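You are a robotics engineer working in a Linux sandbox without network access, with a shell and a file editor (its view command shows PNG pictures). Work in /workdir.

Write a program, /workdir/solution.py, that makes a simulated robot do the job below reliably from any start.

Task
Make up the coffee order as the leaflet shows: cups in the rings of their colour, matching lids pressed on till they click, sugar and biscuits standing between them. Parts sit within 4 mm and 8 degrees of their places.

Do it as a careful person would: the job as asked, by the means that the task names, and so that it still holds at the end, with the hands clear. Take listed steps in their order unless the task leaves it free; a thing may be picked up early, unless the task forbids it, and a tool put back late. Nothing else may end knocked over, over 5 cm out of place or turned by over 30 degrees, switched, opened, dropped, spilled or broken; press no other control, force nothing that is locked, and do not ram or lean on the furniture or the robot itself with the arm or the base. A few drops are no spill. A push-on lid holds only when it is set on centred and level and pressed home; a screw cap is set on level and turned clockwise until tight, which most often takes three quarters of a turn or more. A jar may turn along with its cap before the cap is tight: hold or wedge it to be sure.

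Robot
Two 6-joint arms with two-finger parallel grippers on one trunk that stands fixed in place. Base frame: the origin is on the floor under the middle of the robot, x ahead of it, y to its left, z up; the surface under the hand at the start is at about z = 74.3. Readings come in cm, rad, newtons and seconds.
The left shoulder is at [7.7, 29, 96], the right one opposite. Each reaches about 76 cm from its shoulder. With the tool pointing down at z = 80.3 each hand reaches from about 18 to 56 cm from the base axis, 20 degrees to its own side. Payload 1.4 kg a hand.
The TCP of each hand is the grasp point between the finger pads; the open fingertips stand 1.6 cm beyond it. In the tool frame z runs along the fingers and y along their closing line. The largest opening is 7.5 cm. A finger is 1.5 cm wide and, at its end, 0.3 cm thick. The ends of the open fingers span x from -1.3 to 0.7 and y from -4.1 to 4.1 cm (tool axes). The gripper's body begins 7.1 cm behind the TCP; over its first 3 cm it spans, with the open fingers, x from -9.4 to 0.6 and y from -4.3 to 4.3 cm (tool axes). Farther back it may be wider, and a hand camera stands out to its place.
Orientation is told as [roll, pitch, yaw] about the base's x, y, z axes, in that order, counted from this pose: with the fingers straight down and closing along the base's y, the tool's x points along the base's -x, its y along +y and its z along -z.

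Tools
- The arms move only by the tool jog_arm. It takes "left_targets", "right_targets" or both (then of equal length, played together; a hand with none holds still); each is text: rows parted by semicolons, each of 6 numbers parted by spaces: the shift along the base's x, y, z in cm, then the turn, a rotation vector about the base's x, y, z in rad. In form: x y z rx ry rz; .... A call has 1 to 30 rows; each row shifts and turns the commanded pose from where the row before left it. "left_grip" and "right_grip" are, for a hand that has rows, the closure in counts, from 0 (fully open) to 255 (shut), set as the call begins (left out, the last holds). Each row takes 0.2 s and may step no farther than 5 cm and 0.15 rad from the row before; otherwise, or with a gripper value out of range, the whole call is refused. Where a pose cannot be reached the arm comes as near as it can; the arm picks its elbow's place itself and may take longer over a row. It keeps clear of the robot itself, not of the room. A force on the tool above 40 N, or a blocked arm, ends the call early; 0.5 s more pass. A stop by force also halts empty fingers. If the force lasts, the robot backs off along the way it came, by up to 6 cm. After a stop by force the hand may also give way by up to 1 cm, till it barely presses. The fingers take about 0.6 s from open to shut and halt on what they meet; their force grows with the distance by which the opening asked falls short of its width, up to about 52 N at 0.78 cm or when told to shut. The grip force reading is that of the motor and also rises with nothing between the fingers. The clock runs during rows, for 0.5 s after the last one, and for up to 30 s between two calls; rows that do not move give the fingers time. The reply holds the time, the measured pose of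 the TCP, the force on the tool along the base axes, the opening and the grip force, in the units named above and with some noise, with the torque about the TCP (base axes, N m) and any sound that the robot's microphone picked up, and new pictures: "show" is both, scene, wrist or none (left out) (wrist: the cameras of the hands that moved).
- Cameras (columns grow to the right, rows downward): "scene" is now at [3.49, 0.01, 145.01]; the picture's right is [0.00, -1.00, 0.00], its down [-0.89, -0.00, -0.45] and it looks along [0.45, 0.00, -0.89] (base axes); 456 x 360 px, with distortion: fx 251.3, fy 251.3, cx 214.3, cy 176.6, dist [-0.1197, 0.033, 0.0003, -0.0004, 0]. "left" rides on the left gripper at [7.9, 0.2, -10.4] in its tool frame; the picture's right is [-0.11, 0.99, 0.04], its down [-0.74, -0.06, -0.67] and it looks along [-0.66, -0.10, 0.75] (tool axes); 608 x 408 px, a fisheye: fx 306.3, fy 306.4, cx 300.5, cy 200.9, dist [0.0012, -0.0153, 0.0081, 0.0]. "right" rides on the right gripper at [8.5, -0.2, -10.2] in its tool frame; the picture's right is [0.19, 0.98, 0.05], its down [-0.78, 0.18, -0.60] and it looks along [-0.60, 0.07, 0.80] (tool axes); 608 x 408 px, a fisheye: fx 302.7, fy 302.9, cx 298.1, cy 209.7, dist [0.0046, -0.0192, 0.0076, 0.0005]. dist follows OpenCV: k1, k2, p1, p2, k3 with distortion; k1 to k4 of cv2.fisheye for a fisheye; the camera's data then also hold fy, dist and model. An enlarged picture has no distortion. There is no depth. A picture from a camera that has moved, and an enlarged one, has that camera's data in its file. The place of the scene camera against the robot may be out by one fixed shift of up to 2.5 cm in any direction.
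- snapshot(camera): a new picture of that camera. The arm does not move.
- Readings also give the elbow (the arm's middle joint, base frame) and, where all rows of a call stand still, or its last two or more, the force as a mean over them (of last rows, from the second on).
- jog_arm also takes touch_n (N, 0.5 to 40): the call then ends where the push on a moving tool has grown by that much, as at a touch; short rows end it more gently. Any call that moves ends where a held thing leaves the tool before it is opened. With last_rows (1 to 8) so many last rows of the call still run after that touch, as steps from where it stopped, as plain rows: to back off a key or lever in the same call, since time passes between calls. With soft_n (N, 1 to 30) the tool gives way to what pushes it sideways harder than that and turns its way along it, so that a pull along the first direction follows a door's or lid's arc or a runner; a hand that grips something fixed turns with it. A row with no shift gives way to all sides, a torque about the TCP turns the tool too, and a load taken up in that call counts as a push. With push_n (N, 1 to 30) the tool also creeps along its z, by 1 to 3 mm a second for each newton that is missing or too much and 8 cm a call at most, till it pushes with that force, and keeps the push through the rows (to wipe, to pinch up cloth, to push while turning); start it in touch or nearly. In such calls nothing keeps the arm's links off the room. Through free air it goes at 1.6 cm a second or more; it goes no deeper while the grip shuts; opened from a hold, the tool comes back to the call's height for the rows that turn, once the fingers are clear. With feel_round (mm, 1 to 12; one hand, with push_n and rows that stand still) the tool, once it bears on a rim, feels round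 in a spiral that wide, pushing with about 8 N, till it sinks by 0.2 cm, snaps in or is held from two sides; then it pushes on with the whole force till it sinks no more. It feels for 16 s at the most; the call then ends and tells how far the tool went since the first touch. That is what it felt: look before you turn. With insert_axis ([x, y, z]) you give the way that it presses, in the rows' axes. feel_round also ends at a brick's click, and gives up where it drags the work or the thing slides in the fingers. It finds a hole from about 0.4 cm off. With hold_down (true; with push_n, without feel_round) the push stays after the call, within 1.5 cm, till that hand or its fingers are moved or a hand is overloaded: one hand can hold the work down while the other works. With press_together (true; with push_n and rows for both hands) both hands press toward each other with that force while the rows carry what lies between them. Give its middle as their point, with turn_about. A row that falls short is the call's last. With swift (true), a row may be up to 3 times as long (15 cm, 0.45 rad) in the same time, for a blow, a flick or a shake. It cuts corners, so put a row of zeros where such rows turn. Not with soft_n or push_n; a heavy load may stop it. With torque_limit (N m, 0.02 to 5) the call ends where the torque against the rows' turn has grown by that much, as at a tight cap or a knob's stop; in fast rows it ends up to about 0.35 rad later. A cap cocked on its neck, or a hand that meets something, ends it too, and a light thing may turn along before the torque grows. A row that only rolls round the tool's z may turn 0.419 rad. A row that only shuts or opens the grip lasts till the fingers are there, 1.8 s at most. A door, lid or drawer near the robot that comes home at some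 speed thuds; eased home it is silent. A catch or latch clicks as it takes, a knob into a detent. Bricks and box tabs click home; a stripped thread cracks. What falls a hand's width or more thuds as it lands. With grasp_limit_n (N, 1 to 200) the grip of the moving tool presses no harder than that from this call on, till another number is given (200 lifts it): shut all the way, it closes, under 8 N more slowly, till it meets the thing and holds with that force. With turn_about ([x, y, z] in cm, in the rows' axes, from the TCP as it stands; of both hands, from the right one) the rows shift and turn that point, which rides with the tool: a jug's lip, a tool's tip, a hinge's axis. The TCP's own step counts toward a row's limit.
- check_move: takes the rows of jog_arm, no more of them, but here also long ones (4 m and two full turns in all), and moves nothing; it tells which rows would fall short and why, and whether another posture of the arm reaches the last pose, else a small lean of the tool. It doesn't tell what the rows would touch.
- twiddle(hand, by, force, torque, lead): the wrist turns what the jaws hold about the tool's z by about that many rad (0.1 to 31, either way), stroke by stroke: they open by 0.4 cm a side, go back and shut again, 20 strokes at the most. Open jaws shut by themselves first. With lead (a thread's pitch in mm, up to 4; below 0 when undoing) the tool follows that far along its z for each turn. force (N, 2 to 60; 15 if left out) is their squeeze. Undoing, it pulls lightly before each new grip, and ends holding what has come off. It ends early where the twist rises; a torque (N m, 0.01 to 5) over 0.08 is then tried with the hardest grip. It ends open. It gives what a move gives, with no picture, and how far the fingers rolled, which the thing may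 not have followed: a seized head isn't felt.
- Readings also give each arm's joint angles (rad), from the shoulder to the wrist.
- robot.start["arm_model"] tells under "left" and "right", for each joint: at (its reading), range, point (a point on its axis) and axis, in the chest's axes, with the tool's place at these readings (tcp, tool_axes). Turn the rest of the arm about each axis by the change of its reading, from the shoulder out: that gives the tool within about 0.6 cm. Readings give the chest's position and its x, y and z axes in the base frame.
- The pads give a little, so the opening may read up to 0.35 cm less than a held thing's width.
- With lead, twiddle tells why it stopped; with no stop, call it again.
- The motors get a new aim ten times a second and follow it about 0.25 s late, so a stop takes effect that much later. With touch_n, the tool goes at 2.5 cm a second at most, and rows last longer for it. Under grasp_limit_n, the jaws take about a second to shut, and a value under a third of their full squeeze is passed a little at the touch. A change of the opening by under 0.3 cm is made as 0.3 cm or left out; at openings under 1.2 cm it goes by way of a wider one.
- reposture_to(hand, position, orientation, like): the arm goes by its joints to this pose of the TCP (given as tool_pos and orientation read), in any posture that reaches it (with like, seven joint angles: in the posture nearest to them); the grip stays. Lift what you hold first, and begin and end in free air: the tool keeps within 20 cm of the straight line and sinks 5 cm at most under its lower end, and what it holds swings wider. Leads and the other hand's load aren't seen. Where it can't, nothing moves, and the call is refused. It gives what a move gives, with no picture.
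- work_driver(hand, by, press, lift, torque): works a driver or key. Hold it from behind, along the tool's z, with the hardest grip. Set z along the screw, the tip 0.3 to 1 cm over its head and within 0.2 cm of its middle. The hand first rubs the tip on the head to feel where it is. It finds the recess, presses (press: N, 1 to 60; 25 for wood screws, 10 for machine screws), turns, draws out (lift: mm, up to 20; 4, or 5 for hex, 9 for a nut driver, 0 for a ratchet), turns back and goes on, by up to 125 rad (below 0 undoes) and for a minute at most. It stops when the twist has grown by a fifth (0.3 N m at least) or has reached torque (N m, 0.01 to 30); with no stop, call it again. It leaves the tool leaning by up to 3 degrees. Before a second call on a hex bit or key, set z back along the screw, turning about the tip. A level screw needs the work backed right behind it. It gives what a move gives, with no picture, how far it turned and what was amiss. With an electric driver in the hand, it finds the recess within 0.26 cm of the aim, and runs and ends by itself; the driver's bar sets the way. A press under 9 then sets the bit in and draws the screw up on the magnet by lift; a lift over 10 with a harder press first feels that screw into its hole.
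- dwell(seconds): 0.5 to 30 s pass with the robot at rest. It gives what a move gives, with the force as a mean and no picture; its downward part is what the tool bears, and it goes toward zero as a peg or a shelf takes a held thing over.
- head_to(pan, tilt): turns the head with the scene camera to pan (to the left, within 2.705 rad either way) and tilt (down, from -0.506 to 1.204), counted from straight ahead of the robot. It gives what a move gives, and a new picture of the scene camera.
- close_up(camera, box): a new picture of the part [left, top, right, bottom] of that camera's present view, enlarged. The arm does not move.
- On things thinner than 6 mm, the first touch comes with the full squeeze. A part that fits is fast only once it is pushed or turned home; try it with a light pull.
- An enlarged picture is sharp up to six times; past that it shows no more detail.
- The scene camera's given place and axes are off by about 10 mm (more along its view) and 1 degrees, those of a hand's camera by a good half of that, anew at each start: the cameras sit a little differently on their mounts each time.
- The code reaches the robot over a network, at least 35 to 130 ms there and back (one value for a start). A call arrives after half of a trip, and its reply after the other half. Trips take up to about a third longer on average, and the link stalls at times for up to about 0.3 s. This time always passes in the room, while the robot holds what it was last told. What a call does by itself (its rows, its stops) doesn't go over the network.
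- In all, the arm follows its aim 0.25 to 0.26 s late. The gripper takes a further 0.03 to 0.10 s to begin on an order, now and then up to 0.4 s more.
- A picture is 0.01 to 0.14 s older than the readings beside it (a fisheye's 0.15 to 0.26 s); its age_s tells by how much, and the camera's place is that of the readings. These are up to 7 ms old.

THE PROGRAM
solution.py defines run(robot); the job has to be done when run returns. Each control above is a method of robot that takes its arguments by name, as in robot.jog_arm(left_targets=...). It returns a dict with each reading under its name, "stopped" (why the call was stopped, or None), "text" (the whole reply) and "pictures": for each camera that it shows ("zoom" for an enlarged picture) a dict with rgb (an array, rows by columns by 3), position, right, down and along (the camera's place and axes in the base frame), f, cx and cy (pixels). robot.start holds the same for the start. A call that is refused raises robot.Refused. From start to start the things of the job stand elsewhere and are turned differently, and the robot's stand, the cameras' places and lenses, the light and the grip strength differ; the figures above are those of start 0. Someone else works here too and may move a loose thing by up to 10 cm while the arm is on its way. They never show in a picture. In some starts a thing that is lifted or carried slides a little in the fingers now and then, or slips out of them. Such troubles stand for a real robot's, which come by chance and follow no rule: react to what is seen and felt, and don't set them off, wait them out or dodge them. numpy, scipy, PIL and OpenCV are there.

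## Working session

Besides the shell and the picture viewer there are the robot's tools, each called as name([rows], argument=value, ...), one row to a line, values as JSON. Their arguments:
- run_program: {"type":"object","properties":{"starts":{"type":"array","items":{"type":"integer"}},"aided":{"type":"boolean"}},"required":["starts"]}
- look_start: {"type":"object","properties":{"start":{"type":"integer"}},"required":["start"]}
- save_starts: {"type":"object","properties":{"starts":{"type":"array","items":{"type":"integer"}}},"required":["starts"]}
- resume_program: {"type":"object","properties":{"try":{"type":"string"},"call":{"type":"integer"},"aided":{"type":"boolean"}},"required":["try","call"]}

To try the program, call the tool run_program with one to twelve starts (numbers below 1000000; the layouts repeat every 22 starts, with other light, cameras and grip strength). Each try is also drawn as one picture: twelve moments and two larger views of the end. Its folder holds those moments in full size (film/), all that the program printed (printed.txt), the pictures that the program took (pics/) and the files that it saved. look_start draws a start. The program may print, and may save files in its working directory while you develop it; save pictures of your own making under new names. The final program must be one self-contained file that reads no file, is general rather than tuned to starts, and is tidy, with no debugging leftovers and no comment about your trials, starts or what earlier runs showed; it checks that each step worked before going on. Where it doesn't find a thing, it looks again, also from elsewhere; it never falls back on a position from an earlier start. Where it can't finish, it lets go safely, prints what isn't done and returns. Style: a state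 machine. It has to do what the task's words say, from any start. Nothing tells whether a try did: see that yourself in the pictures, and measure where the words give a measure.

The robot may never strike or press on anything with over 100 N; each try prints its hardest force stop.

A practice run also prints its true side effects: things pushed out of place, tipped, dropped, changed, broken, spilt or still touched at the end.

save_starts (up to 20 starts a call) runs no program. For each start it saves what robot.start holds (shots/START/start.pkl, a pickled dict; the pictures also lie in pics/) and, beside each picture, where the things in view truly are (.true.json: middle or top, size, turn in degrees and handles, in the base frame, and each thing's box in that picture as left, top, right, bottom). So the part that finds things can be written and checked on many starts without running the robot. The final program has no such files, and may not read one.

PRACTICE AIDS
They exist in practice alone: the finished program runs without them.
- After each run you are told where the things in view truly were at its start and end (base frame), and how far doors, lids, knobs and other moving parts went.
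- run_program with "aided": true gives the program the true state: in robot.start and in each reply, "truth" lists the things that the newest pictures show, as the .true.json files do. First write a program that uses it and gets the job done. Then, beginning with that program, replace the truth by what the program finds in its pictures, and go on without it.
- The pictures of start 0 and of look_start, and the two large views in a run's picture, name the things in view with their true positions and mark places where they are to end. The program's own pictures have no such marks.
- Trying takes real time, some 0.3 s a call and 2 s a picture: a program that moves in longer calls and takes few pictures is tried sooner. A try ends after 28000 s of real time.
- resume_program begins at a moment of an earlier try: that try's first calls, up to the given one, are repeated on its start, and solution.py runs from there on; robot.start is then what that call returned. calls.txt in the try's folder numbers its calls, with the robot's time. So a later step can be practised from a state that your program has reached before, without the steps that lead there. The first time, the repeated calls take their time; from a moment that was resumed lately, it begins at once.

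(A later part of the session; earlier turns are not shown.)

```bash
cd /workdir && sed -n 236,296p parts/2_shapes.py; cat parts/3_arm.py
```

```text
        return self.corners()[:, 2].max()

    def moved(self, motion):
        return replace(self, pose=motion @ self.pose)

    def centred(self, middle, rotation):
        """The thing with these axes and with its middle at this point."""
        offset = self.scale * rotation @ SHAPES[self.name].middle
        return replace(self, pose=frame(rotation, middle - offset))

    def flipped(self):
        """The thing turned end for end."""
        return self.centred(self.middle(), self.pose[:3, :3] * (-1, 1, -1))

    def distance(self, points):
        local = self.local(points)
        return self.scale * np.min([s.distance(local) for s in SHAPES[self.name].solids], axis=0)

    def hides(self, eye, points):
        eye, points = self.local(eye), self.local(points)
        return np.any([s.crossed(eye, points, 0.12) for s in SHAPES[self.name].solids], axis=0)


# ---------------------------------------------------------------- fitting outlines

PRINT_SPACING = 0.03


def doubts(across, height, tilt=0.0, yaw=0.0):
    """The covariance of a pose that is uncertain by so many cm and degrees."""
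    spread = [across, across, height, tilt * DEG, tilt * DEG, yaw * DEG]
    return np.diag(np.maximum(spread, 1e-5) ** 2)


def outline(view, thing, screens=()):
    """Points of the thing's outline that no screen hides, their pixels, normals and tints."""
    eye = view.pose[:3, 3]
    edges = SHAPES[thing.name].outline(thing.local(eye))
    edges = edges[view.shows(view.project(thing.world(edges[:, 0])))]
    for screen in screens:
        edges = edges[~screen.hides(eye, thing.world(edges[:, 0]))]
    points = thing.world(edges[:, 0])
    pixels = view.project(points)
    along = unit(view.project(thing.world(edges[:, 0] + 0.01 * edges[:, 1])) - pixels)
    inward = view.project(thing.world(0.99 * edges[:, 0] + 0.01 * edges[:, 4])) - pixels
    normals = along[:, ::-1] * (1, -1)
    normals *= np.where((normals * inward).sum(axis=1) > 0, -1, 1)[:, None]
    return points, pixels, normals, edges[:, 5]


def edge_strength(steps, tints):
    """How well outward colour steps (points x places x rgb) suit the tint of each point."""
    tinted = -np.einsum("npk,nk->np", steps, tints)
    return np.where(tints.any(axis=1)[:, None], tinted, 0.6 * norm(steps, axis=2))


def sweep(view, thing, shifts, blur, screens=()):
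    """For each shift of the thing, the share of its outline that lies within blur of an edge."""
    points, _, normals, tints = outline(view, thing, screens)
    if len(points) < 10:
        return np.zeros(len(shifts))
# ---------------------------------------------------------------- the robot

SHOULDER = np.array([6.0, 30.0, 96.0])
# From each joint to the next, and the axis of each joint, with the forearm level and ahead.
LINKS = np.array([(2, 0, 0), (0, 0, 26.4), (24.5, 0, 6), (7.4, 0, 0), (0, 0, 0), (16.63, 0, -4.4)])
AXES = np.eye(3)[[2, 1, 1, 1, 2, 0]]
TOOL_AHEAD = turn([0, np.pi / 2, 0])
WRIST_LIMITS = np.array([1.536, 1.536, 2.059])
# Spread of an arm's errors: joint offsets, joint gains, sag, its base and its camera's turn.
ARM_DOUBT = np.r_[np.array([1.5, 2.5, 2.5, 3, 2, 3]) * DEG, [0.015] * 6,
                  np.array([0.02, 0.02, 0.05]) * DEG, 1.5, 1.5, 0.8, DEG, DEG, [0.5 * DEG] * 4]
JOINT_STIFFNESS = 100 * np.array([80, 80, 80, 10, 10, 10])
# How far the command of a joint may lead it to either side before the joint follows.
JOINT_PLAY = 0.001 * np.array([4, 5, 3, 4.5, 3.5, 2.5])
HAND_CAMERA = np.array([9.2, 0.0, -11.0])
HEAD_DOUBT = np.array([1.6, 1.6, 2.0, DEG, DEG, DEG])


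def counts(width):
    return int(round(255 * (1 - np.clip(width / OPENING, 0, 1))))


class Link:
    """The robot's controls, with its newest readings and a count of the snaps that it heard."""

    def __init__(self, robot):
        self.robot = robot
        self.readings = robot.start
        self.snaps = 0

    def call(self, control, **arguments):
        reply = getattr(self.robot, control)(**arguments)
        if "left_tool_pos" in reply:
            self.readings = reply
        self.snaps += any(sound in str(reply.get("heard")) for sound in ("snap", "click"))
        return reply

    def picture(self, camera, box=None):
        if box is None:
            return View(self.call("snapshot", camera=camera)["pictures"][camera])
        return View(self.call("close_up", camera=camera, box=box)["pictures"]["zoom"])


class Head:
    """The scene camera."""

    def __init__(self, link):
        self.link = link
        self.doubt, self.errors = HEAD_DOUBT, np.zeros(6)
        self.lens = View(link.readings["pictures"]["scene"])

    def turn_to(self, pan, tilt):
        self.lens = self.corrected(View(self.link.call("head_to", pan=pan, tilt=tilt)["pictures"]["scene"]))

    def camera_pose(self, told):
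        return nudged(told, self.errors)

    def corrected(self, view):
        view.pose = self.camera_pose(view.told)
        return view

    def look(self, points=None):
        box = None if points is None else self.corrected(self.lens).box_round(points)
        return self.corrected(self.link.picture("scene", box))


class Arm:
    """One arm with its hand camera. Poses are true ones, unless they are called told."""

    def __init__(self, link, name):
        self.link, self.name = link, name
        self.side = 1 if name == "left" else -1
        self.shoulder = SHOULDER * (1, self.side, 1)
        self.doubt, self.errors = ARM_DOUBT, np.zeros(len(ARM_DOUBT))
        self.lens = View(link.readings["pictures"][name])
        self.told = self.command = self.read_pose()
        self.lead = np.zeros(6)
        self.mount = self.told_mount = inv(self.told) @ self.lens.told
        self.fingertips_match = 0.0

    # kinematics

    def joints(self, told):
        """The joint angles of a told pose, and the cm of reach that are left."""
        axes = told[:3, :3] @ TOOL_AHEAD.T
        wrist = told[:3, 3] - axes @ LINKS[5] - self.shoulder
        swing = bearing(wrist)
        pitch, bend, roll = Rotation.from_matrix(turn(-swing * UP) @ axes).as_euler("YZX")
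        out, _, up = turn(-swing * UP) @ wrist - LINKS[0] - turn([0, pitch, 0]) @ LINKS[3]
        upper, fore, span = norm(LINKS[1]), norm(LINKS[2]), np.hypot(out, up)
        fold = np.arccos(np.clip((span ** 2 - upper ** 2 - fore ** 2) / (2 * upper * fore), -1, 1))
        lift = np.arctan2(out, up) - np.arctan2(fore * np.sin(fold), upper + fore * np.cos(fold))
        elbow = fold - np.arctan2(LINKS[2, 0], LINKS[2, 2])
        return np.array([swing, lift, elbow, pitch - lift - elbow, bend, roll]), upper + fore - span

    def chain(self, angles):
        """The tool's pose and the joints' places, from the shoulder."""
        axes, places = np.eye(3), [np.zeros(3)]
        for angle, axis, link in zip(angles, AXES, LINKS):
            axes = axes @ turn(angle * axis)
            places.append(places[-1] + axes @ link)
        return frame(axes @ TOOL_AHEAD, places[-1]), np.array(places)

    def true_pose(self, told):
        offset, gain, sag, base = np.split(self.errors[:-3], [6, 12, 15])
        angles, _ = self.joints(told)
        plain, places = self.chain(angles)
        levers = ((places[5] + places[6]) / 2 - places[1:4]) @ turn(angles[0] * UP)[:, 0]
        bent, _ = self.chain(angles * (1 + gain) + offset + np.r_[0, sag * levers, 0, 0])
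        stand = frame(position=self.shoulder)
        return nudged(stand, base) @ bent @ inv(stand @ plain) @ told

    def told_for(self, pose):
        told = pose
        for _ in range(3):
            told = nudged(told, gap(pose, self.true_pose(told)))
        return told

    def slack(self, pose):
        """About how many cm the pose lies inside what the arm can take."""
        told = nudged(pose, gap(pose, self.true_pose(pose)))
        angles, reach = self.joints(told)
        camera = put(told, HAND_CAMERA)
        off_body = min(norm((camera - self.shoulder)[:2]) - 8.3, max(camera[0] - 18.8, camera[2] - 86.8))
        return min(reach, off_body, 12 * (WRIST_LIMITS - abs(angles[3:])).min(), 12 * (1.48 - angles[2]))

    def slopes(self):
        """For each joint, the step that the tool makes for a rad of its turn."""
        angles, _ = self.joints(self.told)
        pose, _ = self.chain(angles)
        return np.array([gap(self.chain(angles + row)[0], pose) for row in 1e-4 * np.eye(6)]) / 1e-4

    # senses

    def reading(self, what):
        return self.link.readings[f"{self.name}_{what}"]

    def read_pose(self):
        roll, pitch, yaw = self.reading("orientation")
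        return frame(tool_axes(yaw, -pitch, roll), self.reading("tool_pos"))

    def pose(self):
        return self.true_pose(self.told)

    def width(self):
        return self.reading("gripper_width")

    def camera_in_tool(self):
        return frame(turn(self.errors[-3:])) @ self.mount

    def camera_pose(self, told):
        return self.true_pose(told @ inv(self.told_mount)) @ self.camera_in_tool()

    def look(self, points=None):
        """The hand camera's whole picture, or an enlarged one round the points."""
        self.lens.pose = self.pose() @ self.camera_in_tool()
        view = self.link.picture(self.name, None if points is None else self.lens.box_round(points))
        view.pose, self.told = self.camera_pose(view.told), view.told @ inv(self.told_mount)
        return view

    def look_at(self, thing, margin):
        corners = thing.corners()[::2, None] + margin * lattice((-1, 1), (-1, 1), (-1, 0.5))
        return self.look(corners.reshape(-1, 3))

    def parts(self):
        """The fingers and the palm, as things that hide others."""
        pose, half = self.pose(), self.width() / 2
        return [Thing("left finger", shifted(pose, half * pose[:3, 1])),
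                Thing("right finger", shifted(pose, -half * pose[:3, 1])), Thing("palm", pose)]

    def find_fingertips(self):
        """Learn from the open fingertips in the picture how the camera sits on the hand."""
        view = self.look(put(self.pose(), lattice((-1, 1.5), (-6.2, 6.2), (-1, 2.6))))
        view.pose = self.told_mount
        doubt = doubts(0.7, 0.7, 0.4, 0.4)
        tips = seek(view, Thing("fingertips", np.eye(4)), 2.0, doubt, axes=view.pose[:3, :3],
                    depths=np.arange(-3, 3.1, 0.3))
        if tips.match > self.fingertips_match:
            self.fingertips_match, self.mount = tips.match, inv(tips.pose) @ self.told_mount

    # moves

    def play(self, rows, width=None, **options):
        """Play the rows; tells whether all of them ran."""
        options[f"{self.name}_targets"] = ";".join(" ".join(f"{value:.5f}" for value in row)
                                                   for row in rows)
        if width is not None:
            options[f"{self.name}_grip"] = counts(width)
        stopped = self.link.call("jog_arm", **options)["stopped"]
        self.told = self.read_pose()
        for row in rows:
            before, self.command = self.command, nudged(self.command, row)
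            turns = self.joints(self.command)[0] - self.joints(before)[0]
            self.lead = np.clip(self.lead + turns, -JOINT_PLAY, JOINT_PLAY)
        if stopped:
            self.command, self.lead = self.told, np.zeros(6)
        return not stopped

    def step(self, step, pace=4.0, rest=2, first=(), **options):
        """After the first rows, ease through the step at up to pace cm a row; then rest."""
        count = int(np.ceil(1.5 * max(norm(step[:3]) / pace, norm(step[3:]) / 0.13, 0.01)))
        along = np.linspace(0, 1, count + 1)
        rows = [*first, *np.outer(np.diff(along ** 2 * (3 - 2 * along)), step), *np.zeros((rest, 6))]
        return all(self.play(rows[i:i + 30], **options) for i in range(0, len(rows), 30))

    def move(self, goal, **options):
        """A long move, good to about a cm."""
        return self.step(gap(self.told_for(goal), self.command), **options)

    def face(self, place, heading, least_lean, point=(0, 0, 0)):
        """Take a point in the tool's axes to the place, as near to the heading and the lean as
        the arm allows."""
        outward = bearing(place - self.shoulder)
        heading = np.clip(heading, outward - 1.2, outward + 1.2)
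        poses = [frame(tool_axes(heading, lean * DEG), place) @ inv(frame(position=point))
                 for lean in range(least_lean, 50, 3)]
        self.move(max(poses, key=lambda pose: min(self.slack(pose), 1.0)), rest=3)

    def edge_to(self, goal, pace=1.2):
        """An exact move: each joint that turns back is also taken through its play."""
        told = self.told_for(goal)
        turns = self.joints(told)[0] - self.joints(self.told)[0]
        through = (np.sign(turns) * JOINT_PLAY - self.lead) * np.clip(abs(turns) / 0.0015, 0, 1)
        return self.step(gap(told, self.told), pace, first=[through @ self.slopes()])

    def edge_by(self, shift, pace=1.2):
        return self.edge_to(shifted(self.pose(), shift), pace)

    def lower(self, depth, stride, give):
        """Go straight down by the depth, or till held back by the give; tells the depth left."""
        bottom, ordered = self.pose()[2, 3] - depth, depth
        while depth > 0.06 and depth - ordered < give:
            down = np.clip(depth, 0.15, stride)
            ordered = ordered - down if self.edge_by(-down * UP) else -np.inf
            depth = self.pose()[2, 3] - bottom
        return depth

    def wiggle(self, radius):
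        """Take the command once round a level circle, so that a caught edge can slip in."""
        loop = np.vstack([np.zeros(3), circle(radius, 0, 10), (radius, 0, 0), np.zeros((3, 3))])
        self.play(np.diff(np.c_[loop, np.zeros_like(loop)], axis=0))

    def press(self, most):
        """Press straight down ever harder, up to so many N or till something snaps."""
        for force in np.arange(6, most + 1, 3.5):
            felt, slopes = np.array(self.reading("ft_force")), self.slopes()
            more = np.r_[np.clip(0.4 * felt[:2], -1, 1), -np.clip(force - felt[2], 2.5, 4.5)]
            bend = (slopes[:, :3] @ more / JOINT_STIFFNESS) @ slopes
            if not self.step(bend, pace=1.0) or self.link.snaps:
                break

    def relax(self):
        """Take the command back to where the tool is, so that it no longer presses."""
        self.step(gap(self.told, self.command), pace=1.0)

    def grip(self, width, **options):
        for _ in range(3):
            if self.play(np.zeros((5, 6)), width=width, **options):
                break

    def park(self):
        """Go aside, out of the head's view of the table, with the hand camera turned to it."""
        aside = frame(tool_axes(-0.5 * self.side, 10 * DEG), (20, 48 * self.side, 100))
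        for _ in range(3):
            if norm(gap(aside, self.pose())) > 3:
                self.move(aside, width=OPENING)
                self.command = self.told


class Calibration:
    """Finds the errors of the arms and the head, and the carrier's place and scale."""

    def __init__(self, carrier):
        self.carrier = carrier
        self.sightings = []

    def add(self, owner, view, found):
        spread = 4 * found.doubt + doubts(0.08, 0.08, 0.12, 0.12)
        self.sightings.append((owner, view.told, view.pose, found, np.linalg.cholesky(inv(spread)).T))

    def misfits(self):
        rows = []
        for owner, told, assumed, found, weight in self.sightings:
            relative = inv(owner.camera_pose(told)) @ self.carrier.pose
            relative[:3, 3] *= found.scale / self.carrier.scale
            rows.append(weight @ gap(assumed @ relative, found.pose))
        return np.array(rows)

    def solve(self):
        """Fit all errors to the sightings; gives the worst misfit in standard deviations."""
        owners = list(dict.fromkeys(sighting[0] for sighting in self.sightings))
        ends = np.cumsum([5] + [len(owner.doubt) for owner in owners])

        def residuals(values):
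            self.carrier = Thing("carrier", upright(values[:3], values[3] * DEG), values[4] / 50)
            for owner, part in zip(owners, np.split(values, ends)[1:]):
                owner.errors = part * owner.doubt
            return np.r_[self.misfits().ravel(), values[5:], (self.carrier.scale - 1) / 0.1]

        start = np.r_[self.carrier.position, yaw_of(self.carrier.pose) / DEG, 50 * self.carrier.scale,
                      np.concatenate([owner.errors / owner.doubt for owner in owners])]
        residuals(least_squares(residuals, start, max_nfev=5).x)
        return abs(self.misfits()).max()
```

```bash
cd /workdir && cat parts/4_plan.py parts/5_scene.py
```

```text
# ---------------------------------------------------------------- planning

@dataclass(frozen=True)
class Handling:
    """How a kind of part is taken and put in; lengths are at scale 1."""
    height: float   # of the fingertips over the part's foot
    width: float    # of the part between them
    play: float     # how much wider they open
    squeeze: float  # N
    sway: float     # degrees by which the part may tilt in the grip
    aim: float      # how nearly it has to be over its seat before it is lowered
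    depth: float    # how far it sinks into its seat


WELL_DEPTH = CARRIER_TOP - CARRIER_FLOOR
# In the order of the leaflet's steps.
HANDLING = {
    "cup": Handling(4.1, 6.03, 2.0, 12, 0.5, 0.2, WELL_DEPTH),
    "lid": Handling(LID_SHOULDER + 0.25, 2 * DOME_RADIUS, 0.95, 12, 0.5, 0.1, 0.45),
    "stick": Handling(5.0, 2 * STICK_RADIUS, 1.5, 1, 4, 0.08, WELL_DEPTH),
    "biscuit": Handling(4.1, 2 * BISCUIT_HALF[0], 1.5, 8, 2, 0.1, WELL_DEPTH),
}
TRAVEL_HEIGHT = 9.4
LEANS = np.array([20, 15, 25, 10, 30, 34, 38, 42, 46, 50, 54]) * DEG
HAND_POINTS = np.vstack([HAND_CAMERA + 1.2 * lattice((-1, 0, 1), (-1, 0, 1), (-1, 0, 1)),
                         lattice((1, 3, 5, 7), (-1, 1), (-11,)),
                         lattice((-9.4, -4.4, 0.6), (-6.5, -3, 0, 3, 6.5), (-6.5,))])


@dataclass(eq=False)
class Seat:
    """Where a part belongs, and the part once it is there; both in the carrier's axes."""
    name: str
    at: np.ndarray
    under: "Seat" = None
    part: Thing = None
    tried: bool = False

    @property
    def kind(self):
        return self.name.split()[-1]

    def is_ready(self):
        return not self.part and (not self.under or self.under.part)

    def pose(self, carrier):
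        """Where the part's foot has to go. A lid goes where its cup really stands."""
        place = self.at * carrier.scale
        if self.under and self.under.part:
            place = np.r_[self.under.part.world(CUP_HEIGHT * UP)[:2], place[2]]
        return carrier.pose @ frame(position=place)


def seats_of_the_order():
    seats = []
    for side in (1, -1):
        for end, colour in ((1, "white"), (-1, "black")):
            cup = Seat(f"{colour} cup", np.array([end * RING_AT[0], side * RING_AT[1], CARRIER_FLOOR]))
            seats += [cup, Seat(f"{colour} lid", cup.at + (CUP_HEIGHT - HANDLING["lid"].depth) * UP, cup)]
        seats.append(Seat("sugar stick", np.array([0, side * HOLE_AT, CARRIER_FLOOR])))
        seats.append(Seat("biscuit", np.array([0, side * SLOT_AT, CARRIER_FLOOR])))
    return seats


@dataclass
class Plan:
    """An arm takes the part with the tool at grasp and leaves it at goal with the tool at release.

    A plan works if its merit is above 0. With no seat, the goal is a spot on the table.
    """
    merit: float = -np.inf
    arm: Arm = None
    part: Thing = None
    goal: np.ndarray = None
    grasp: np.ndarray = None
    release: np.ndarray = None
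    seat: Seat = None


def best_of(plans):
    return max(plans, key=lambda plan: plan.merit, default=Plan())


def opening_for(part):
    handling = HANDLING[part.kind]
    return min(OPENING, handling.width * part.scale + handling.play)


def tool_on(part, foot, heading, lean):
    """The tool's pose on the part when that stands at foot."""
    axes = tool_axes(heading, lean)
    on_axis = axes @ ((0.25, 0, FINGERTIP) if part.kind == "lid" else (-0.1, 0, 0.4))
    lowest = axes @ (0.6, 0, FINGERTIP)
    return frame(axes, foot + HANDLING[part.kind].height * part.scale * UP - np.r_[on_axis[:2], lowest[2]])


def clearance(tool, opening, obstacles):
    """The least distance from the fingers, the palm and the hand camera to the obstacles."""
    fingers = [lattice(np.linspace(back, front, 4), np.array([1, -1]) * (opening / 2 + thickness), (z,))
               for z, back, front, thickness in FINGER]
    points = put(tool, np.vstack(fingers + [HAND_POINTS]))
    near = [thing for thing in obstacles
            if thing.distance(tool[:3, 3]) < 18 and thing.corners()[:, 2].max() > points[:, 2].min() - 0.8]
    return min([thing.distance(points).min() for thing in near], default=np.inf)


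class Planner:
    """Chooses the arm and the stances of its hand among the things as they stand."""

    def __init__(self, arms, carrier, things):
        self.arms, self.carrier, self.things = arms, carrier, things

    def raised(self, tool, foot):
        """The tool's pose once it has lifted a part from foot to the height of travel."""
        return shifted(tool, (self.carrier.world(TRAVEL_HEIGHT * UP)[2] - foot[2]) * UP)

    def after(self, part, goal):
        things = [replace(part, pose=goal) if thing is part else thing for thing in self.things]
        return Planner(self.arms, self.carrier, things)

    def stance(self, arm, part, pose, lean):
        """The merit and the tool's pose of the best heading for the part at this pose."""
        foot = pose[:3, 3]
        outward = bearing(foot - arm.shoulder)
        obstacles = [thing for thing in self.things
                     if thing is not part and norm((thing.position - foot)[:2]) > 1]
        if part.kind == "biscuit":
            swerves = wrapped(yaw_of(pose) + np.array([90, -90]) * DEG - outward)
        else:
            swerves = np.arange(-96, 97, 12) * DEG
        best = (-np.inf, None)
        for swerve in sorted(swerves, key=abs):
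            merit = 2.0 - 0.5 * abs(swerve)
            tool = tool_on(part, foot, outward + swerve, lean)
            if merit > best[0]:
                merit = min(merit, arm.slack(self.raised(tool, foot)) - 0.4, arm.slack(tool) - 0.4)
            if merit > best[0]:
                merit = min(merit, 1.5 * (clearance(tool, opening_for(part), obstacles) - 0.3))
            if merit > best[0]:
                best = (merit, tool)
        return best

    def move(self, part, goal):
        """The best way to take the part to the goal."""
        best = Plan()
        for lean, arm in itertools.product(LEANS, self.arms):
            merit = 2.0 - abs(lean - LEANS[0]) / (25 * DEG)
            tools = []
            for pose in (part.pose, goal):
                if merit > best.merit:
                    ease, tool = self.stance(arm, part, pose, lean)
                    merit, tools = min(merit, ease), tools + [tool]
            if merit > best.merit:
                best = Plan(merit, arm, part, goal, *tools)
        return best

    def free_spots(self, part):
        """Spots between the things on the table where the part has room to stand."""
        nearest = min(thing.position[0] for thing in self.things)
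        spots = lattice(np.arange(np.clip(nearest, 30, 44), 50, 5), np.arange(-30, 31, 5),
                        (self.carrier.position[2],))
        for thing in self.things:
            if thing is not part:
                spots = spots[thing.distance(spots + UP) > 5.5]
        return spots

    def way_out(self, plan):
        """The plan changed so that the part is stood on the table."""
        lean = np.arccos(-plan.grasp[2, 2])
        plans = [replace(plan, merit=0, goal=plan.part.pose, release=plan.grasp, seat=None)]
        for spot in self.free_spots(plan.part):
            goal = upright(spot, bearing(spot - plan.arm.shoulder) + 90 * DEG)
            merit, release = self.stance(plan.arm, plan.part, goal, lean)
            plans.append(replace(plan, merit=merit, goal=goal, release=release, seat=None))
        return best_of(plans)

    def relay(self, part, goal):
        """The best move to a free spot from which the part can go on to the goal."""
        plans = []
        for spot in self.free_spots(part):
            first = self.move(part, upright(spot))
            if first.merit > best_of(plans).merit:
                onward = self.after(part, first.goal).move(replace(part, pose=first.goal), goal)
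                plans.append(replace(first, merit=min(first.merit, onward.merit)))
        return best_of(plans)

    def first_move(self, parts, seats):
        """The move of one of these like parts that also leaves a good move for the other."""
        plans = []
        for part, seat in itertools.product(parts, seats):
            goal = seat.pose(self.carrier)
            if any(other is not part and norm(other.position - goal[:3, 3]) < 2 for other in parts):
                continue
            plan = replace(self.move(part, goal), seat=seat)
            later = [self.after(part, plan.goal).move(other, place.pose(self.carrier)).merit
                     for other, place in itertools.product(parts, seats)
                     if plan.merit > 0 and other is not part and place is not seat]
            worth = [min(plan.merit, 1.0)] + [np.clip(merit, -1.0, 1.0) for merit in later]
            plans.append((plan.merit > 0, min(worth) + 0.1 * (plan.merit + sum(worth[1:])), plan))
        plan = max(plans, key=lambda entry: entry[:2])[2]
        if plan.merit < 0.3 and plan.seat.kind in ("cup", "lid"):
            plan = best_of([plan, self.relay(plan.part, plan.goal)])
        return plan


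# ---------------------------------------------------------------- what is where

CARRIER_BOX = lattice((-15, 15), (-15, 15), (0, 8))
NEARBY = 0.3 * lattice(range(-2, 3), range(-2, 3), (0,))
YAWS = [turn(yaw * DEG * UP) for yaw in range(0, 180, 10)]
GOOD_MATCH, FAIR_MATCH = 0.7, 0.45


class Scene:
    """The carrier with its seats, and the loose things round it."""

    def __init__(self, carrier):
        self.carrier = carrier
        self.table = carrier.position[2]
        self.seats = seats_of_the_order()
        self.loose = []
        self.mistaken = []

    def seated(self, carrier):
        return [seat.part.moved(carrier.pose) for seat in self.seats if seat.part]

    def things(self):
        return [self.carrier] + self.seated(self.carrier) + self.loose

    def named(self, name):
        return [thing for thing in self.loose if thing.name == name]

    def missing(self, name):
        empty = sum(seat.name == name and not seat.part for seat in self.seats)
        return (2 if name == "caddy" else empty) - len(self.named(name))

    def see_carrier(self, camera, doubt, screens=()):
        """The carrier as the camera sees it; it is sought farther off if it has been moved."""
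        view = camera.look(self.carrier.position + CARRIER_BOX)
        near = seek(view, self.carrier, 1.5, doubt, [*screens, *self.seated(self.carrier)])
        if near.match > GOOD_MATCH:
            return near
        view = camera.look(self.carrier.position + 1.7 * CARRIER_BOX)
        far = seek(view, self.carrier, 12, doubt, [*screens, *self.seated(self.carrier)],
                   angles=np.arange(-48, 49, 4) * DEG)
        far = fit(view, far, doubt, [*screens, *self.seated(far)], window=0.9)
        return far if far.match > near.match + 0.1 else near

    def move_carrier(self, found):
        if found.match > FAIR_MATCH:
            pose = upright((*found.position[:2], self.table), yaw_of(found.pose))
            self.carrier = replace(self.carrier, pose=pose)

    def free_spots(self, farthest):
        spots = lattice(np.arange(18, farthest, 0.5), np.arange(-56, 56, 0.5), (self.table,))
        for thing in self.things():
            near = norm(spots - thing.position, axis=1) < 18
            near[near] = thing.distance(spots[near] + 0.3 * UP) < 1.5
            spots = spots[~near]
        return spots

    def gather(self, views, name, spots, turns, least):
        """Add the clearest things of this name at the spots, as many as are missing."""
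        sample, screens, found = Thing(name, np.eye(4), self.carrier.scale), self.things(), []
        for view in views if self.missing(name) else ():
            for score, thing in scan(view, sample, spots, turns, screens, self.missing(name) + 3):
                score *= 0.5 ** sum(other.name == name and norm(other.position - thing.position) < 2
                                    for other in self.mistaken)
                if score > least and (thing.kind not in ("cup", "lid")
                                      or looks_right(view, thing, screens)):
                    found.append((score, thing))
        for _, thing in sorted(found, key=lambda entry: -entry[0]):
            if self.missing(name) and all(norm(other.position - thing.position) > (3 if thing.kind in SLIM else 5)
                                          for other in self.loose if other.kind == thing.kind):
                self.loose.append(thing)

    def take_stock(self, views, farthest):
        """Find the caddies, the cups and lids on the table, and what stands in the caddies."""
        self.gather(views, "caddy", self.free_spots(72)[::3], YAWS, 0.25)
        for name in ("black cup", "black lid", "white cup", "white lid"):
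            self.gather(views, name, self.free_spots(farthest), [np.eye(3)], 0.35)
        caddies = self.named("caddy")
        pockets = np.vstack([(x, 0, CADDY_FLOOR) + NEARBY for x in (POCKET_AT, -POCKET_AT)])
        for name in ("biscuit", "sugar stick") if caddies else ():
            self.gather(views, name, np.vstack([caddy.world(pockets) for caddy in caddies]),
                        [caddy.pose[:3, :3] for caddy in caddies], 0.25)
        for caddy, biscuit in itertools.product(caddies, self.named("biscuit")):
            if caddy.distance(biscuit.position) < 0:
                biscuit.pose = frame(caddy.pose[:3, :3], biscuit.position)
        for seat in self.seats:
            if seat.tried and not seat.part:
                pose = seat.pose(self.carrier)
                self.gather(views, seat.name, put(pose, NEARBY), [pose[:3, :3]], 0.25)
```

```bash
cd /workdir && cat parts/6_job.py
```

```text
# ---------------------------------------------------------------- the job

TABLE_GUESS = 74.0
# Where a hand looks at the carrier from: its offset from it, on its own side, lean and swerve.
LOOKOUTS = [((-14, 12, 23), 10, 0), ((-8, 30, 17), 20, 17), ((6, 30, 17), 25, 0),
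            ((2, 16, 15), 25, 17), ((-8, 7, 14), 25, -17), ((-12, -4, 15), 25, 0),
            ((-6, 5, 21), 5, 17)]
# Where a part that caught on the rim of its seat is aimed next, in the tool's heading.
PECKS = 0.2 * np.array([(0, 0, 0), (0, 0, 0), (1, 0, 0), (-1, 0, 0), (0, 1, 0), (0, -1, 0)])
AIM_HEIGHTS = np.array([5.6, 3.4, 2.1, 1.5, 0.9, 0.3])
MOST_OFF, MOST_TILT = 0.4, 8 * DEG
MOST_SETBACKS = 8
LID_FORCE = 31


class State(Enum):
    CALIBRATE = auto()
    SURVEY = auto()
    SEARCH = auto()
    CHOOSE = auto()
    APPROACH = auto()
    GRASP = auto()
    CARRY = auto()
    MEASURE = auto()
    AIM = auto()
    THREAD = auto()
    INSERT = auto()
    RELEASE = auto()
    CHECK = auto()
    PUT_BACK = auto()
    BACK_OFF = auto()
    FINISH = auto()
    DONE = auto()


HOLDING = (State.CARRY, State.MEASURE, State.AIM, State.THREAD, State.INSERT)
AT_WORK = (State.APPROACH, State.GRASP, *HOLDING, State.RELEASE, State.CHECK)


class Job:
    """The state machine: each state has a method of its name, which gives the next state."""

    def __init__(self, robot):
        self.link = Link(robot)
        self.head = Head(self.link)
        self.arms = [Arm(self.link, name) for name in ("left", "right")]
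        self.scene = None
        self.plan = None
        self.gripped = None         # the part as the fingers took it, in the tool's axes
        self.held = None            # the same as it was last seen
        self.watcher_offset = None  # from the frame of the watching hand to that of the other
        self.setbacks = Counter()   # by the name of the part
        self.visits = Counter()     # of each state since the plan was made

    def run(self):
        state = State.CALIBRATE
        while state is not State.DONE:
            self.visits[state] += 1
            try:
                state = getattr(self, state.name.lower())()
            except self.link.robot.Refused as refusal:
                print(f"A call was refused in {state.name}: {refusal}")
                state = self.after_refusal(state)
        seats = self.scene.seats if self.scene else seats_of_the_order()
        undone = [seat.name for seat in seats if not seat.part]
        print("Not done: " + ", ".join(undone) if undone else "The order is made up.")

    def after_refusal(self, state):
        if state is State.FINISH:
            return State.DONE
        if state in HOLDING and self.plan.seat:
            return State.PUT_BACK
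        return State.BACK_OFF if state in AT_WORK else State.FINISH

    # helpers

    def planner(self):
        return Planner(self.arms, self.scene.carrier, self.scene.things())

    def screens(self):
        others = [thing for thing in self.scene.things() if thing is not self.plan.part]
        return self.hands() + others

    def hands(self):
        return [part for arm in self.arms for part in arm.parts()]

    def park(self):
        self.watcher_offset = None
        for arm in self.arms:
            arm.park()

    def sight_carrier(self, arm, calibration):
        """Look at the carrier from each lookout; tells from how many it was found."""
        count = 0
        for offset, lean, swerve in LOOKOUTS:
            middle = calibration.carrier.position
            place = middle + np.multiply(offset, (1, arm.side, 1))
            arm.face(place, bearing(middle - place) + arm.side * swerve * DEG, lean)
            if arm.fingertips_match < 0.85:
                arm.find_fingertips()
            view = arm.look()
            found = find_carrier(view, calibration.carrier, 7, np.array([-5, 0, 5]) * DEG,
                                 arm.parts())
            if found.match > 0.55:
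                calibration.add(arm, view, found)
                calibration.solve()
                count += 1
        arm.park()
        return count

    def see_held(self):
        """The part as it hangs in the fingers; it may have slid along their faces."""
        views, screens = self.look_at(self.hanging()), self.screens()
        tool, yaw = self.plan.arm.pose(), self.gripped.kind == "biscuit"
        part, sway = self.gripped.moved(tool), HANDLING[self.gripped.kind].sway
        found = fit(views, part, doubts(0.3, 0.2, sway, yaw), screens)
        slid = seek(views, part, 3.0, doubts(0.3, 0.3, 4, yaw), screens, axes=tool[:3, [2, 0, 1]],
                    depths=(-0.15, 0, 0.15), angles=np.arange(-24, 25, 4) * DEG)
        return slid if slid.match > found.match + 0.08 and slid.seen > found.seen else found

    def grip_feels_right(self):
        arm, part = self.plan.arm, self.plan.part
        width = HANDLING[part.kind].width * part.scale
        return (0.1 if part.kind == "stick" else width - 0.45) < arm.width() < width + 0.45

    def if_held(self, found, state):
        """Take over how the part was found in the fingers; gives the state if it's still held."""
        arm, feels_right = self.plan.arm, self.grip_feels_right()
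        if found.match > (FAIR_MATCH if feels_right else GOOD_MATCH) and arm.width() > 0.4:
            self.held = found.moved(inv(arm.pose()))
        elif not feels_right and arm.width() < 1.2:
            return State.BACK_OFF
        elif not feels_right and self.plan.seat:
            return State.PUT_BACK
        return state

    def watcher(self):
        return next(arm for arm in self.arms if arm is not self.plan.arm)

    def look_at(self, part):
        """Enlarged pictures of the part from the hand at work and, if it watches, the other."""
        views = [self.plan.arm.look_at(part, 2.0)]
        if self.watcher_offset is not None:
            views.append(self.watcher().look_at(part, 2.5))
            views[1].pose = self.watcher_offset @ views[1].pose
        return views

    def hanging(self):
        return self.held.moved(self.plan.arm.pose())

    def see_by_seat(self, part, carrier, doubt):
        """Measure the part in pictures that are set right by the carrier's marks next to it."""
        views, screens = self.look_at(part), self.hands() + self.scene.seated(carrier)
        for view in views:
            seen = fit(view, carrier, doubts(0.3, 0), screens + [part], window=0.5)
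            view.pose = shifted(view.pose, carrier.position - seen.position)
        return fit(views, part, doubt, screens + [carrier], window=0.5)

    def see_print(self):
        views = self.look_at(self.hanging())
        return [print_of(view, self.hanging(), self.screens()) for view in views]

    def see_seat(self, carrier):
        """Find the goal anew from the carrier in the hand's picture; gives the carrier as seen."""
        if self.plan.seat:
            arm = self.plan.arm
            view = arm.look()
            screens = arm.parts() + [self.hanging()] + self.scene.seated(carrier)
            level = replace(self.scene.carrier, pose=frame(self.scene.carrier.pose[:3, :3], carrier.position))
            found = fit(view, level, doubts(0.4, 0.3, 0.5, 0.7), screens, window=0.7)
            carrier = found if found.match > FAIR_MATCH else carrier
            self.plan.goal = self.plan.seat.pose(carrier)
        return carrier

    def tool_goal(self, height=0.0):
        """The tool's pose that holds the part upright at this height over its goal."""
        goal = self.plan.goal
        twist = yaw_of(self.plan.release @ self.held.pose) - yaw_of(goal)
        if self.held.kind == "biscuit":
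            twist -= wrapped(twist, np.pi)
        return goal @ upright(height * UP, twist) @ inv(self.held.pose)

    def foot(self):
        return put(self.plan.arm.pose(), self.held.position)

    def rim(self):
        """The height of the seat's rim over the goal."""
        return HANDLING[self.held.kind].depth * self.held.scale if self.plan.seat else 0.0

    def over_rim(self):
        return self.foot()[2] - self.plan.goal[2, 3] - self.rim()

    def lift(self):
        """Take the held part straight up to the height of travel."""
        arm = self.plan.arm
        for _ in range(3):
            goal = self.planner().raised(arm.pose(), self.foot())
            if goal[2, 3] > arm.pose()[2, 3] + 0.5:
                arm.edge_to(goal)

    def withdraw(self):
        arm = self.plan.arm
        arm.edge_by(max(0, self.scene.table + 14 - arm.pose()[2, 3]) * UP)

    # the states

    def calibrate(self):
        """Learn the errors of the arms and the cameras from many looks at the carrier."""
        self.park()
        self.head.turn_to(0.0, 1.05 - 0.05 * self.visits[State.CALIBRATE])
        guess = Thing("carrier", upright((42, 0, TABLE_GUESS)))
        found = find_carrier(self.head.lens, guess, 24, np.arange(0, 360, 6) * DEG)
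        view = self.head.look(found.position + CARRIER_BOX)
        found = fit(view, found, doubts(2, 2, 4, 4))
        if found.match > FAIR_MATCH:
            eye = view.pose[:3, 3]
            scale = (eye[2] - TABLE_GUESS) / (eye[2] - found.position[2])
            pose = upright(eye + scale * (found.position - eye), yaw_of(found.pose))
            calibration = Calibration(Thing("carrier", pose, scale))
            calibration.add(self.head, view, found)
            sightings = min([self.sight_carrier(arm, calibration) for arm in self.arms])
            if sightings >= 4 and calibration.solve() < 4 * self.visits[State.CALIBRATE]:
                self.scene = Scene(calibration.carrier)
                return State.SURVEY
        for owner in [self.head] + self.arms:
            owner.errors = np.zeros_like(owner.errors)
        return State.CALIBRATE if self.visits[State.CALIBRATE] < 3 else State.FINISH

    def survey(self):
        """With the arms out of the way, find the carrier and all that stands round it."""
        scene = self.scene
        self.park()
        scene.move_carrier(scene.see_carrier(self.head, doubts(1, 0, 0, 5)))
        heights = (scene.table, scene.table + 5)
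        scene.loose = []
        scene.take_stock([self.head.look(lattice((18, 72), (-4 * side, 51 * side), heights))
                          for side in (1, -1)], farthest=63)
        return State.CHOOSE

    def search(self):
        """A part of this step hasn't been found: look for it from the hands."""
        for arm in self.arms:
            views = []
            for x, y, heading in ((26, 34, 0.5), (32, 26, 0.0), (28, 16, -0.5)):
                arm.face((x, y * arm.side, self.scene.table + 24), heading * arm.side, 0)
                views.append(arm.look())
            arm.park()
            self.scene.take_stock(views, farthest=70)
            self.scene.gather(views, "biscuit", self.scene.free_spots(66)[::3], YAWS, 0.4)
        return State.CHOOSE

    def choose(self):
        """Pick the next move: the leaflet's steps in turn, and in each the hardest move first."""
        scene = self.scene
        for kind in HANDLING:
            seats = [seat for seat in scene.seats if seat.kind == kind and seat.is_ready()
                     and self.setbacks[seat.name] < MOST_SETBACKS]
            names = dict.fromkeys(seat.name for seat in seats)
            plans = [self.planner().first_move(scene.named(name),
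                                               [seat for seat in seats if seat.name == name])
                     for name in names if scene.named(name)]
            plans = [plan for plan in plans if plan.merit > 0]
            if plans:
                self.plan = min(plans, key=lambda plan: plan.merit)
                self.visits.clear()
                return State.APPROACH
            if seats and self.visits[State.SEARCH] < 2:
                return State.SEARCH
            self.setbacks.update({name: MOST_SETBACKS for name in names})
        return State.FINISH

    def approach(self):
        """Come down over the part with open fingers, steering by pictures of it."""
        plan, arm, part = self.plan, self.plan.arm, self.plan.part
        tips = part.world(HANDLING[part.kind].height * UP)
        to_top = part.corners()[:, 2].max() - tips[2]
        over = shifted(self.planner().raised(plan.grasp, tips), 3 * UP)
        if not (arm.move(over, width=opening_for(part))
                and arm.move(shifted(plan.grasp, (to_top + 3.5) * UP), pace=2)):
            return State.BACK_OFF
        for height in (2.0, 1.0, 0.4):
            guess = replace(part, pose=shifted(part.pose, (plan.part.position - part.position) * UP))
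            view = arm.look_at(guess, 1.5)
            found = seek(view, guess, 1.5, doubts(1, 0.06, 0, 10 * (part.kind == "biscuit")),
                         self.screens())
            if found.match < FAIR_MATCH:
                self.scene.mistaken.append(plan.part)
                return State.BACK_OFF
            part, plan.grasp = found, found.pose @ inv(part.pose) @ plan.grasp
            if not arm.edge_to(shifted(plan.grasp, (to_top + height) * UP)):
                return State.BACK_OFF
        self.held = part.moved(inv(plan.grasp))
        return State.GRASP if norm(gap(plan.grasp, arm.pose())[:2]) < 0.6 else State.BACK_OFF

    def grasp(self):
        """Go down round the part, shut the fingers on it and lift it."""
        plan, arm, handling = self.plan, self.plan.arm, HANDLING[self.held.kind]
        if arm.lower(arm.pose()[2, 3] - plan.grasp[2, 3], stride=1.0, give=0.5) > 0.4:
            return State.BACK_OFF
        self.held = self.held.moved(inv(arm.pose()) @ plan.grasp)
        self.held.pose[1, 3] = 0
        if self.held.kind == "stick":
            self.held.name = "held stick"
        self.gripped = self.held
        arm.grip(0, grasp_limit_n=handling.squeeze)
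        if not self.grip_feels_right():
            return State.BACK_OFF
        self.link.snaps = 0
        arm.edge_by(2.4 * UP, pace=0.4)
        self.lift()
        return self.if_held(self.see_held(), State.CARRY)

    def carry(self):
        """Take the part over everything else to above its goal."""
        plan, arm = self.plan, self.plan.arm
        self.lift()
        over = shifted(plan.release, (arm.pose()[2, 3] - plan.release[2, 3]) * UP)
        arm.edge_to(over, pace=2.5)
        if norm(gap(over, arm.pose())[:3]) < 2.5:
            return State.MEASURE
        return State.CARRY if self.visits[State.CARRY] < 3 else State.PUT_BACK

    def measure(self):
        """See how the part hangs over its goal; the other hand helps to see a slim one."""
        scene, plan, watcher = self.scene, self.plan, self.watcher()
        self.watcher_offset = None
        if plan.seat and self.held.kind in SLIM:
            offset = np.array([-5.5, 19 * watcher.side, 26])
            watcher.face((*plan.goal[:2, 3], scene.table) + offset, bearing(-offset), 30)
            seen = scene.see_carrier(watcher, doubts(1, 1, 1, 3), self.hands() + [self.hanging()])
            if norm(seen.corners() - scene.carrier.corners(), axis=1).max() > 2:
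                scene.move_carrier(seen)
            if seen.match > FAIR_MATCH:
                self.watcher_offset = self.see_seat(scene.carrier).pose @ inv(seen.pose)
        return self.if_held(self.see_held(), State.AIM)

    def aim(self):
        """Come down to just over the rim of the seat, steering by pictures of the carrier."""
        plan, arm, carrier = self.plan, self.plan.arm, self.scene.carrier
        peck = PECKS[self.visits[State.INSERT] % len(PECKS)]
        aside = turn(bearing(plan.release[:3, 2]) * UP) @ peck
        for height in AIM_HEIGHTS[AIM_HEIGHTS < max(self.over_rim() - 0.4, 2.2)]:
            tool = shifted(self.tool_goal(self.rim() + height), aside)
            if height > 2.0:
                arm.edge_to(tool)
            else:
                arm.edge_by(put(tool, self.held.position) - self.foot())
            carrier = self.see_seat(carrier)
            if height == AIM_HEIGHTS[-3] and self.watcher_offset is not None:
                found = self.see_by_seat(self.hanging(), carrier, doubts(0.15, 0.1, 1))
                if found.match > FAIR_MATCH:
                    self.held = found.moved(inv(arm.pose()))
                elif self.visits[State.AIM] < 3:
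                    self.lift()
                    return State.MEASURE
        plan.goal = shifted(plan.goal, aside)
        miss = norm((self.foot() - plan.goal[:3, 3])[:2])
        if miss < HANDLING[self.held.kind].aim + 0.02 * self.visits[State.AIM] or not plan.seat:
            return State.THREAD if plan.seat and self.held.kind == "stick" else State.INSERT
        arm.edge_by(2.5 * UP)
        return State.AIM if self.visits[State.AIM] < 12 else State.PUT_BACK

    def thread(self):
        """Ease a stick into its hole. A catch on the rim can't be felt, but its print stays back."""
        arm, before = self.plan.arm, self.see_print()
        across = (self.plan.goal[:3, 3] - self.foot()) * (1, 1, 0)
        most_lag = 0.08 + 0.06 * max(0, self.visits[State.THREAD] - 3)
        for depth, shift in ((0.45, across), (0.8, 0), (1.15, 0)):
            arm.edge_by(shift - (self.over_rim() + depth) * UP)
            if print_lag(before, self.see_print()) > most_lag:
                self.lift()
                self.visits[State.AIM] = 0
                return State.MEASURE
        return State.INSERT

    def insert(self):
        """Lower the part into its seat; a lid is pressed till it snaps."""
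        plan, arm, kind = self.plan, self.plan.arm, self.held.kind
        if self.over_rim() > -0.1:
            arm.edge_by(put(plan.goal, (self.rim() - 0.2) * UP) - self.foot())
        depth = self.foot()[2] - plan.goal[2, 3] - (0.15 if kind == "stick" else 0.0)
        left = arm.lower(depth, stride=0.5, give=1.0)
        if kind == "biscuit" and left > 0.5:
            arm.wiggle(0.9)
            left = arm.lower(self.foot()[2] - plan.goal[2, 3], stride=0.5, give=0.6)
        home = left < 0.5 or not plan.seat
        if plan.seat and kind == "lid":
            if left < self.rim() + 0.3 and not self.link.snaps:
                arm.press(LID_FORCE)
            home = self.link.snaps > 0
        if home:
            return State.RELEASE
        arm.relax()
        self.lift()
        most = 2 if kind == "lid" else len(PECKS)
        return State.MEASURE if self.visits[State.INSERT] < most else State.PUT_BACK

    def release(self):
        """Let go and draw the hand up."""
        plan, arm = self.plan, self.plan.arm
        if self.held.kind == "lid":
            arm.relax()
        plan.goal = arm.pose() @ self.held.pose
        arm.grip(opening_for(plan.part))
        arm.edge_by(5 * UP)
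        if plan.seat:
            return State.CHECK
        self.withdraw()
        return State.SURVEY

    def check(self):
        """See whether the part sits in its seat; a lid has shown that by its snap."""
        plan, scene = self.plan, self.scene
        part = replace(plan.part, pose=plan.goal)
        screens = self.hands() + scene.seated(scene.carrier)
        carrier = fit(plan.arm.look(), scene.carrier, doubts(0.4, 0.3, 0.5, 0.7), screens + [part],
                      window=0.9)
        goal = plan.seat.pose(carrier)
        found = part = replace(part, pose=goal @ upright((0, 0, 0), yaw_of(part.pose) - yaw_of(goal)))
        if part.kind != "lid":
            sway = HANDLING[part.kind].sway
            found = self.see_by_seat(part, carrier, doubts(0.2, 0.15, sway, part.kind == "biscuit"))
        off = norm((found.corners() - part.corners()).mean(axis=0))
        plan.seat.tried = True
        if found.match > FAIR_MATCH and off < MOST_OFF and tilt_of(found.pose) < MOST_TILT:
            plan.seat.part = found.moved(inv(carrier.pose))
        else:
            self.setbacks[part.name] += 2
        self.withdraw()
        return State.SURVEY

    def put_back(self):
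        """The part won't go in as it is held: take it to a free spot of the table."""
        self.setbacks[self.plan.part.name] += 2
        self.plan = self.planner().way_out(self.plan)
        self.visits.clear()
        return State.CARRY

    def back_off(self):
        """The fingers hold nothing: open them, draw the hand up and begin this part again."""
        self.setbacks[self.plan.part.name] += 1
        self.plan.arm.grip(max(opening_for(self.plan.part), self.plan.arm.width() + 0.7))
        self.withdraw()
        return State.SURVEY

    def finish(self):
        """Take the hands clear."""
        self.park()
        return State.DONE


def run(robot):
    Job(robot).run()
```

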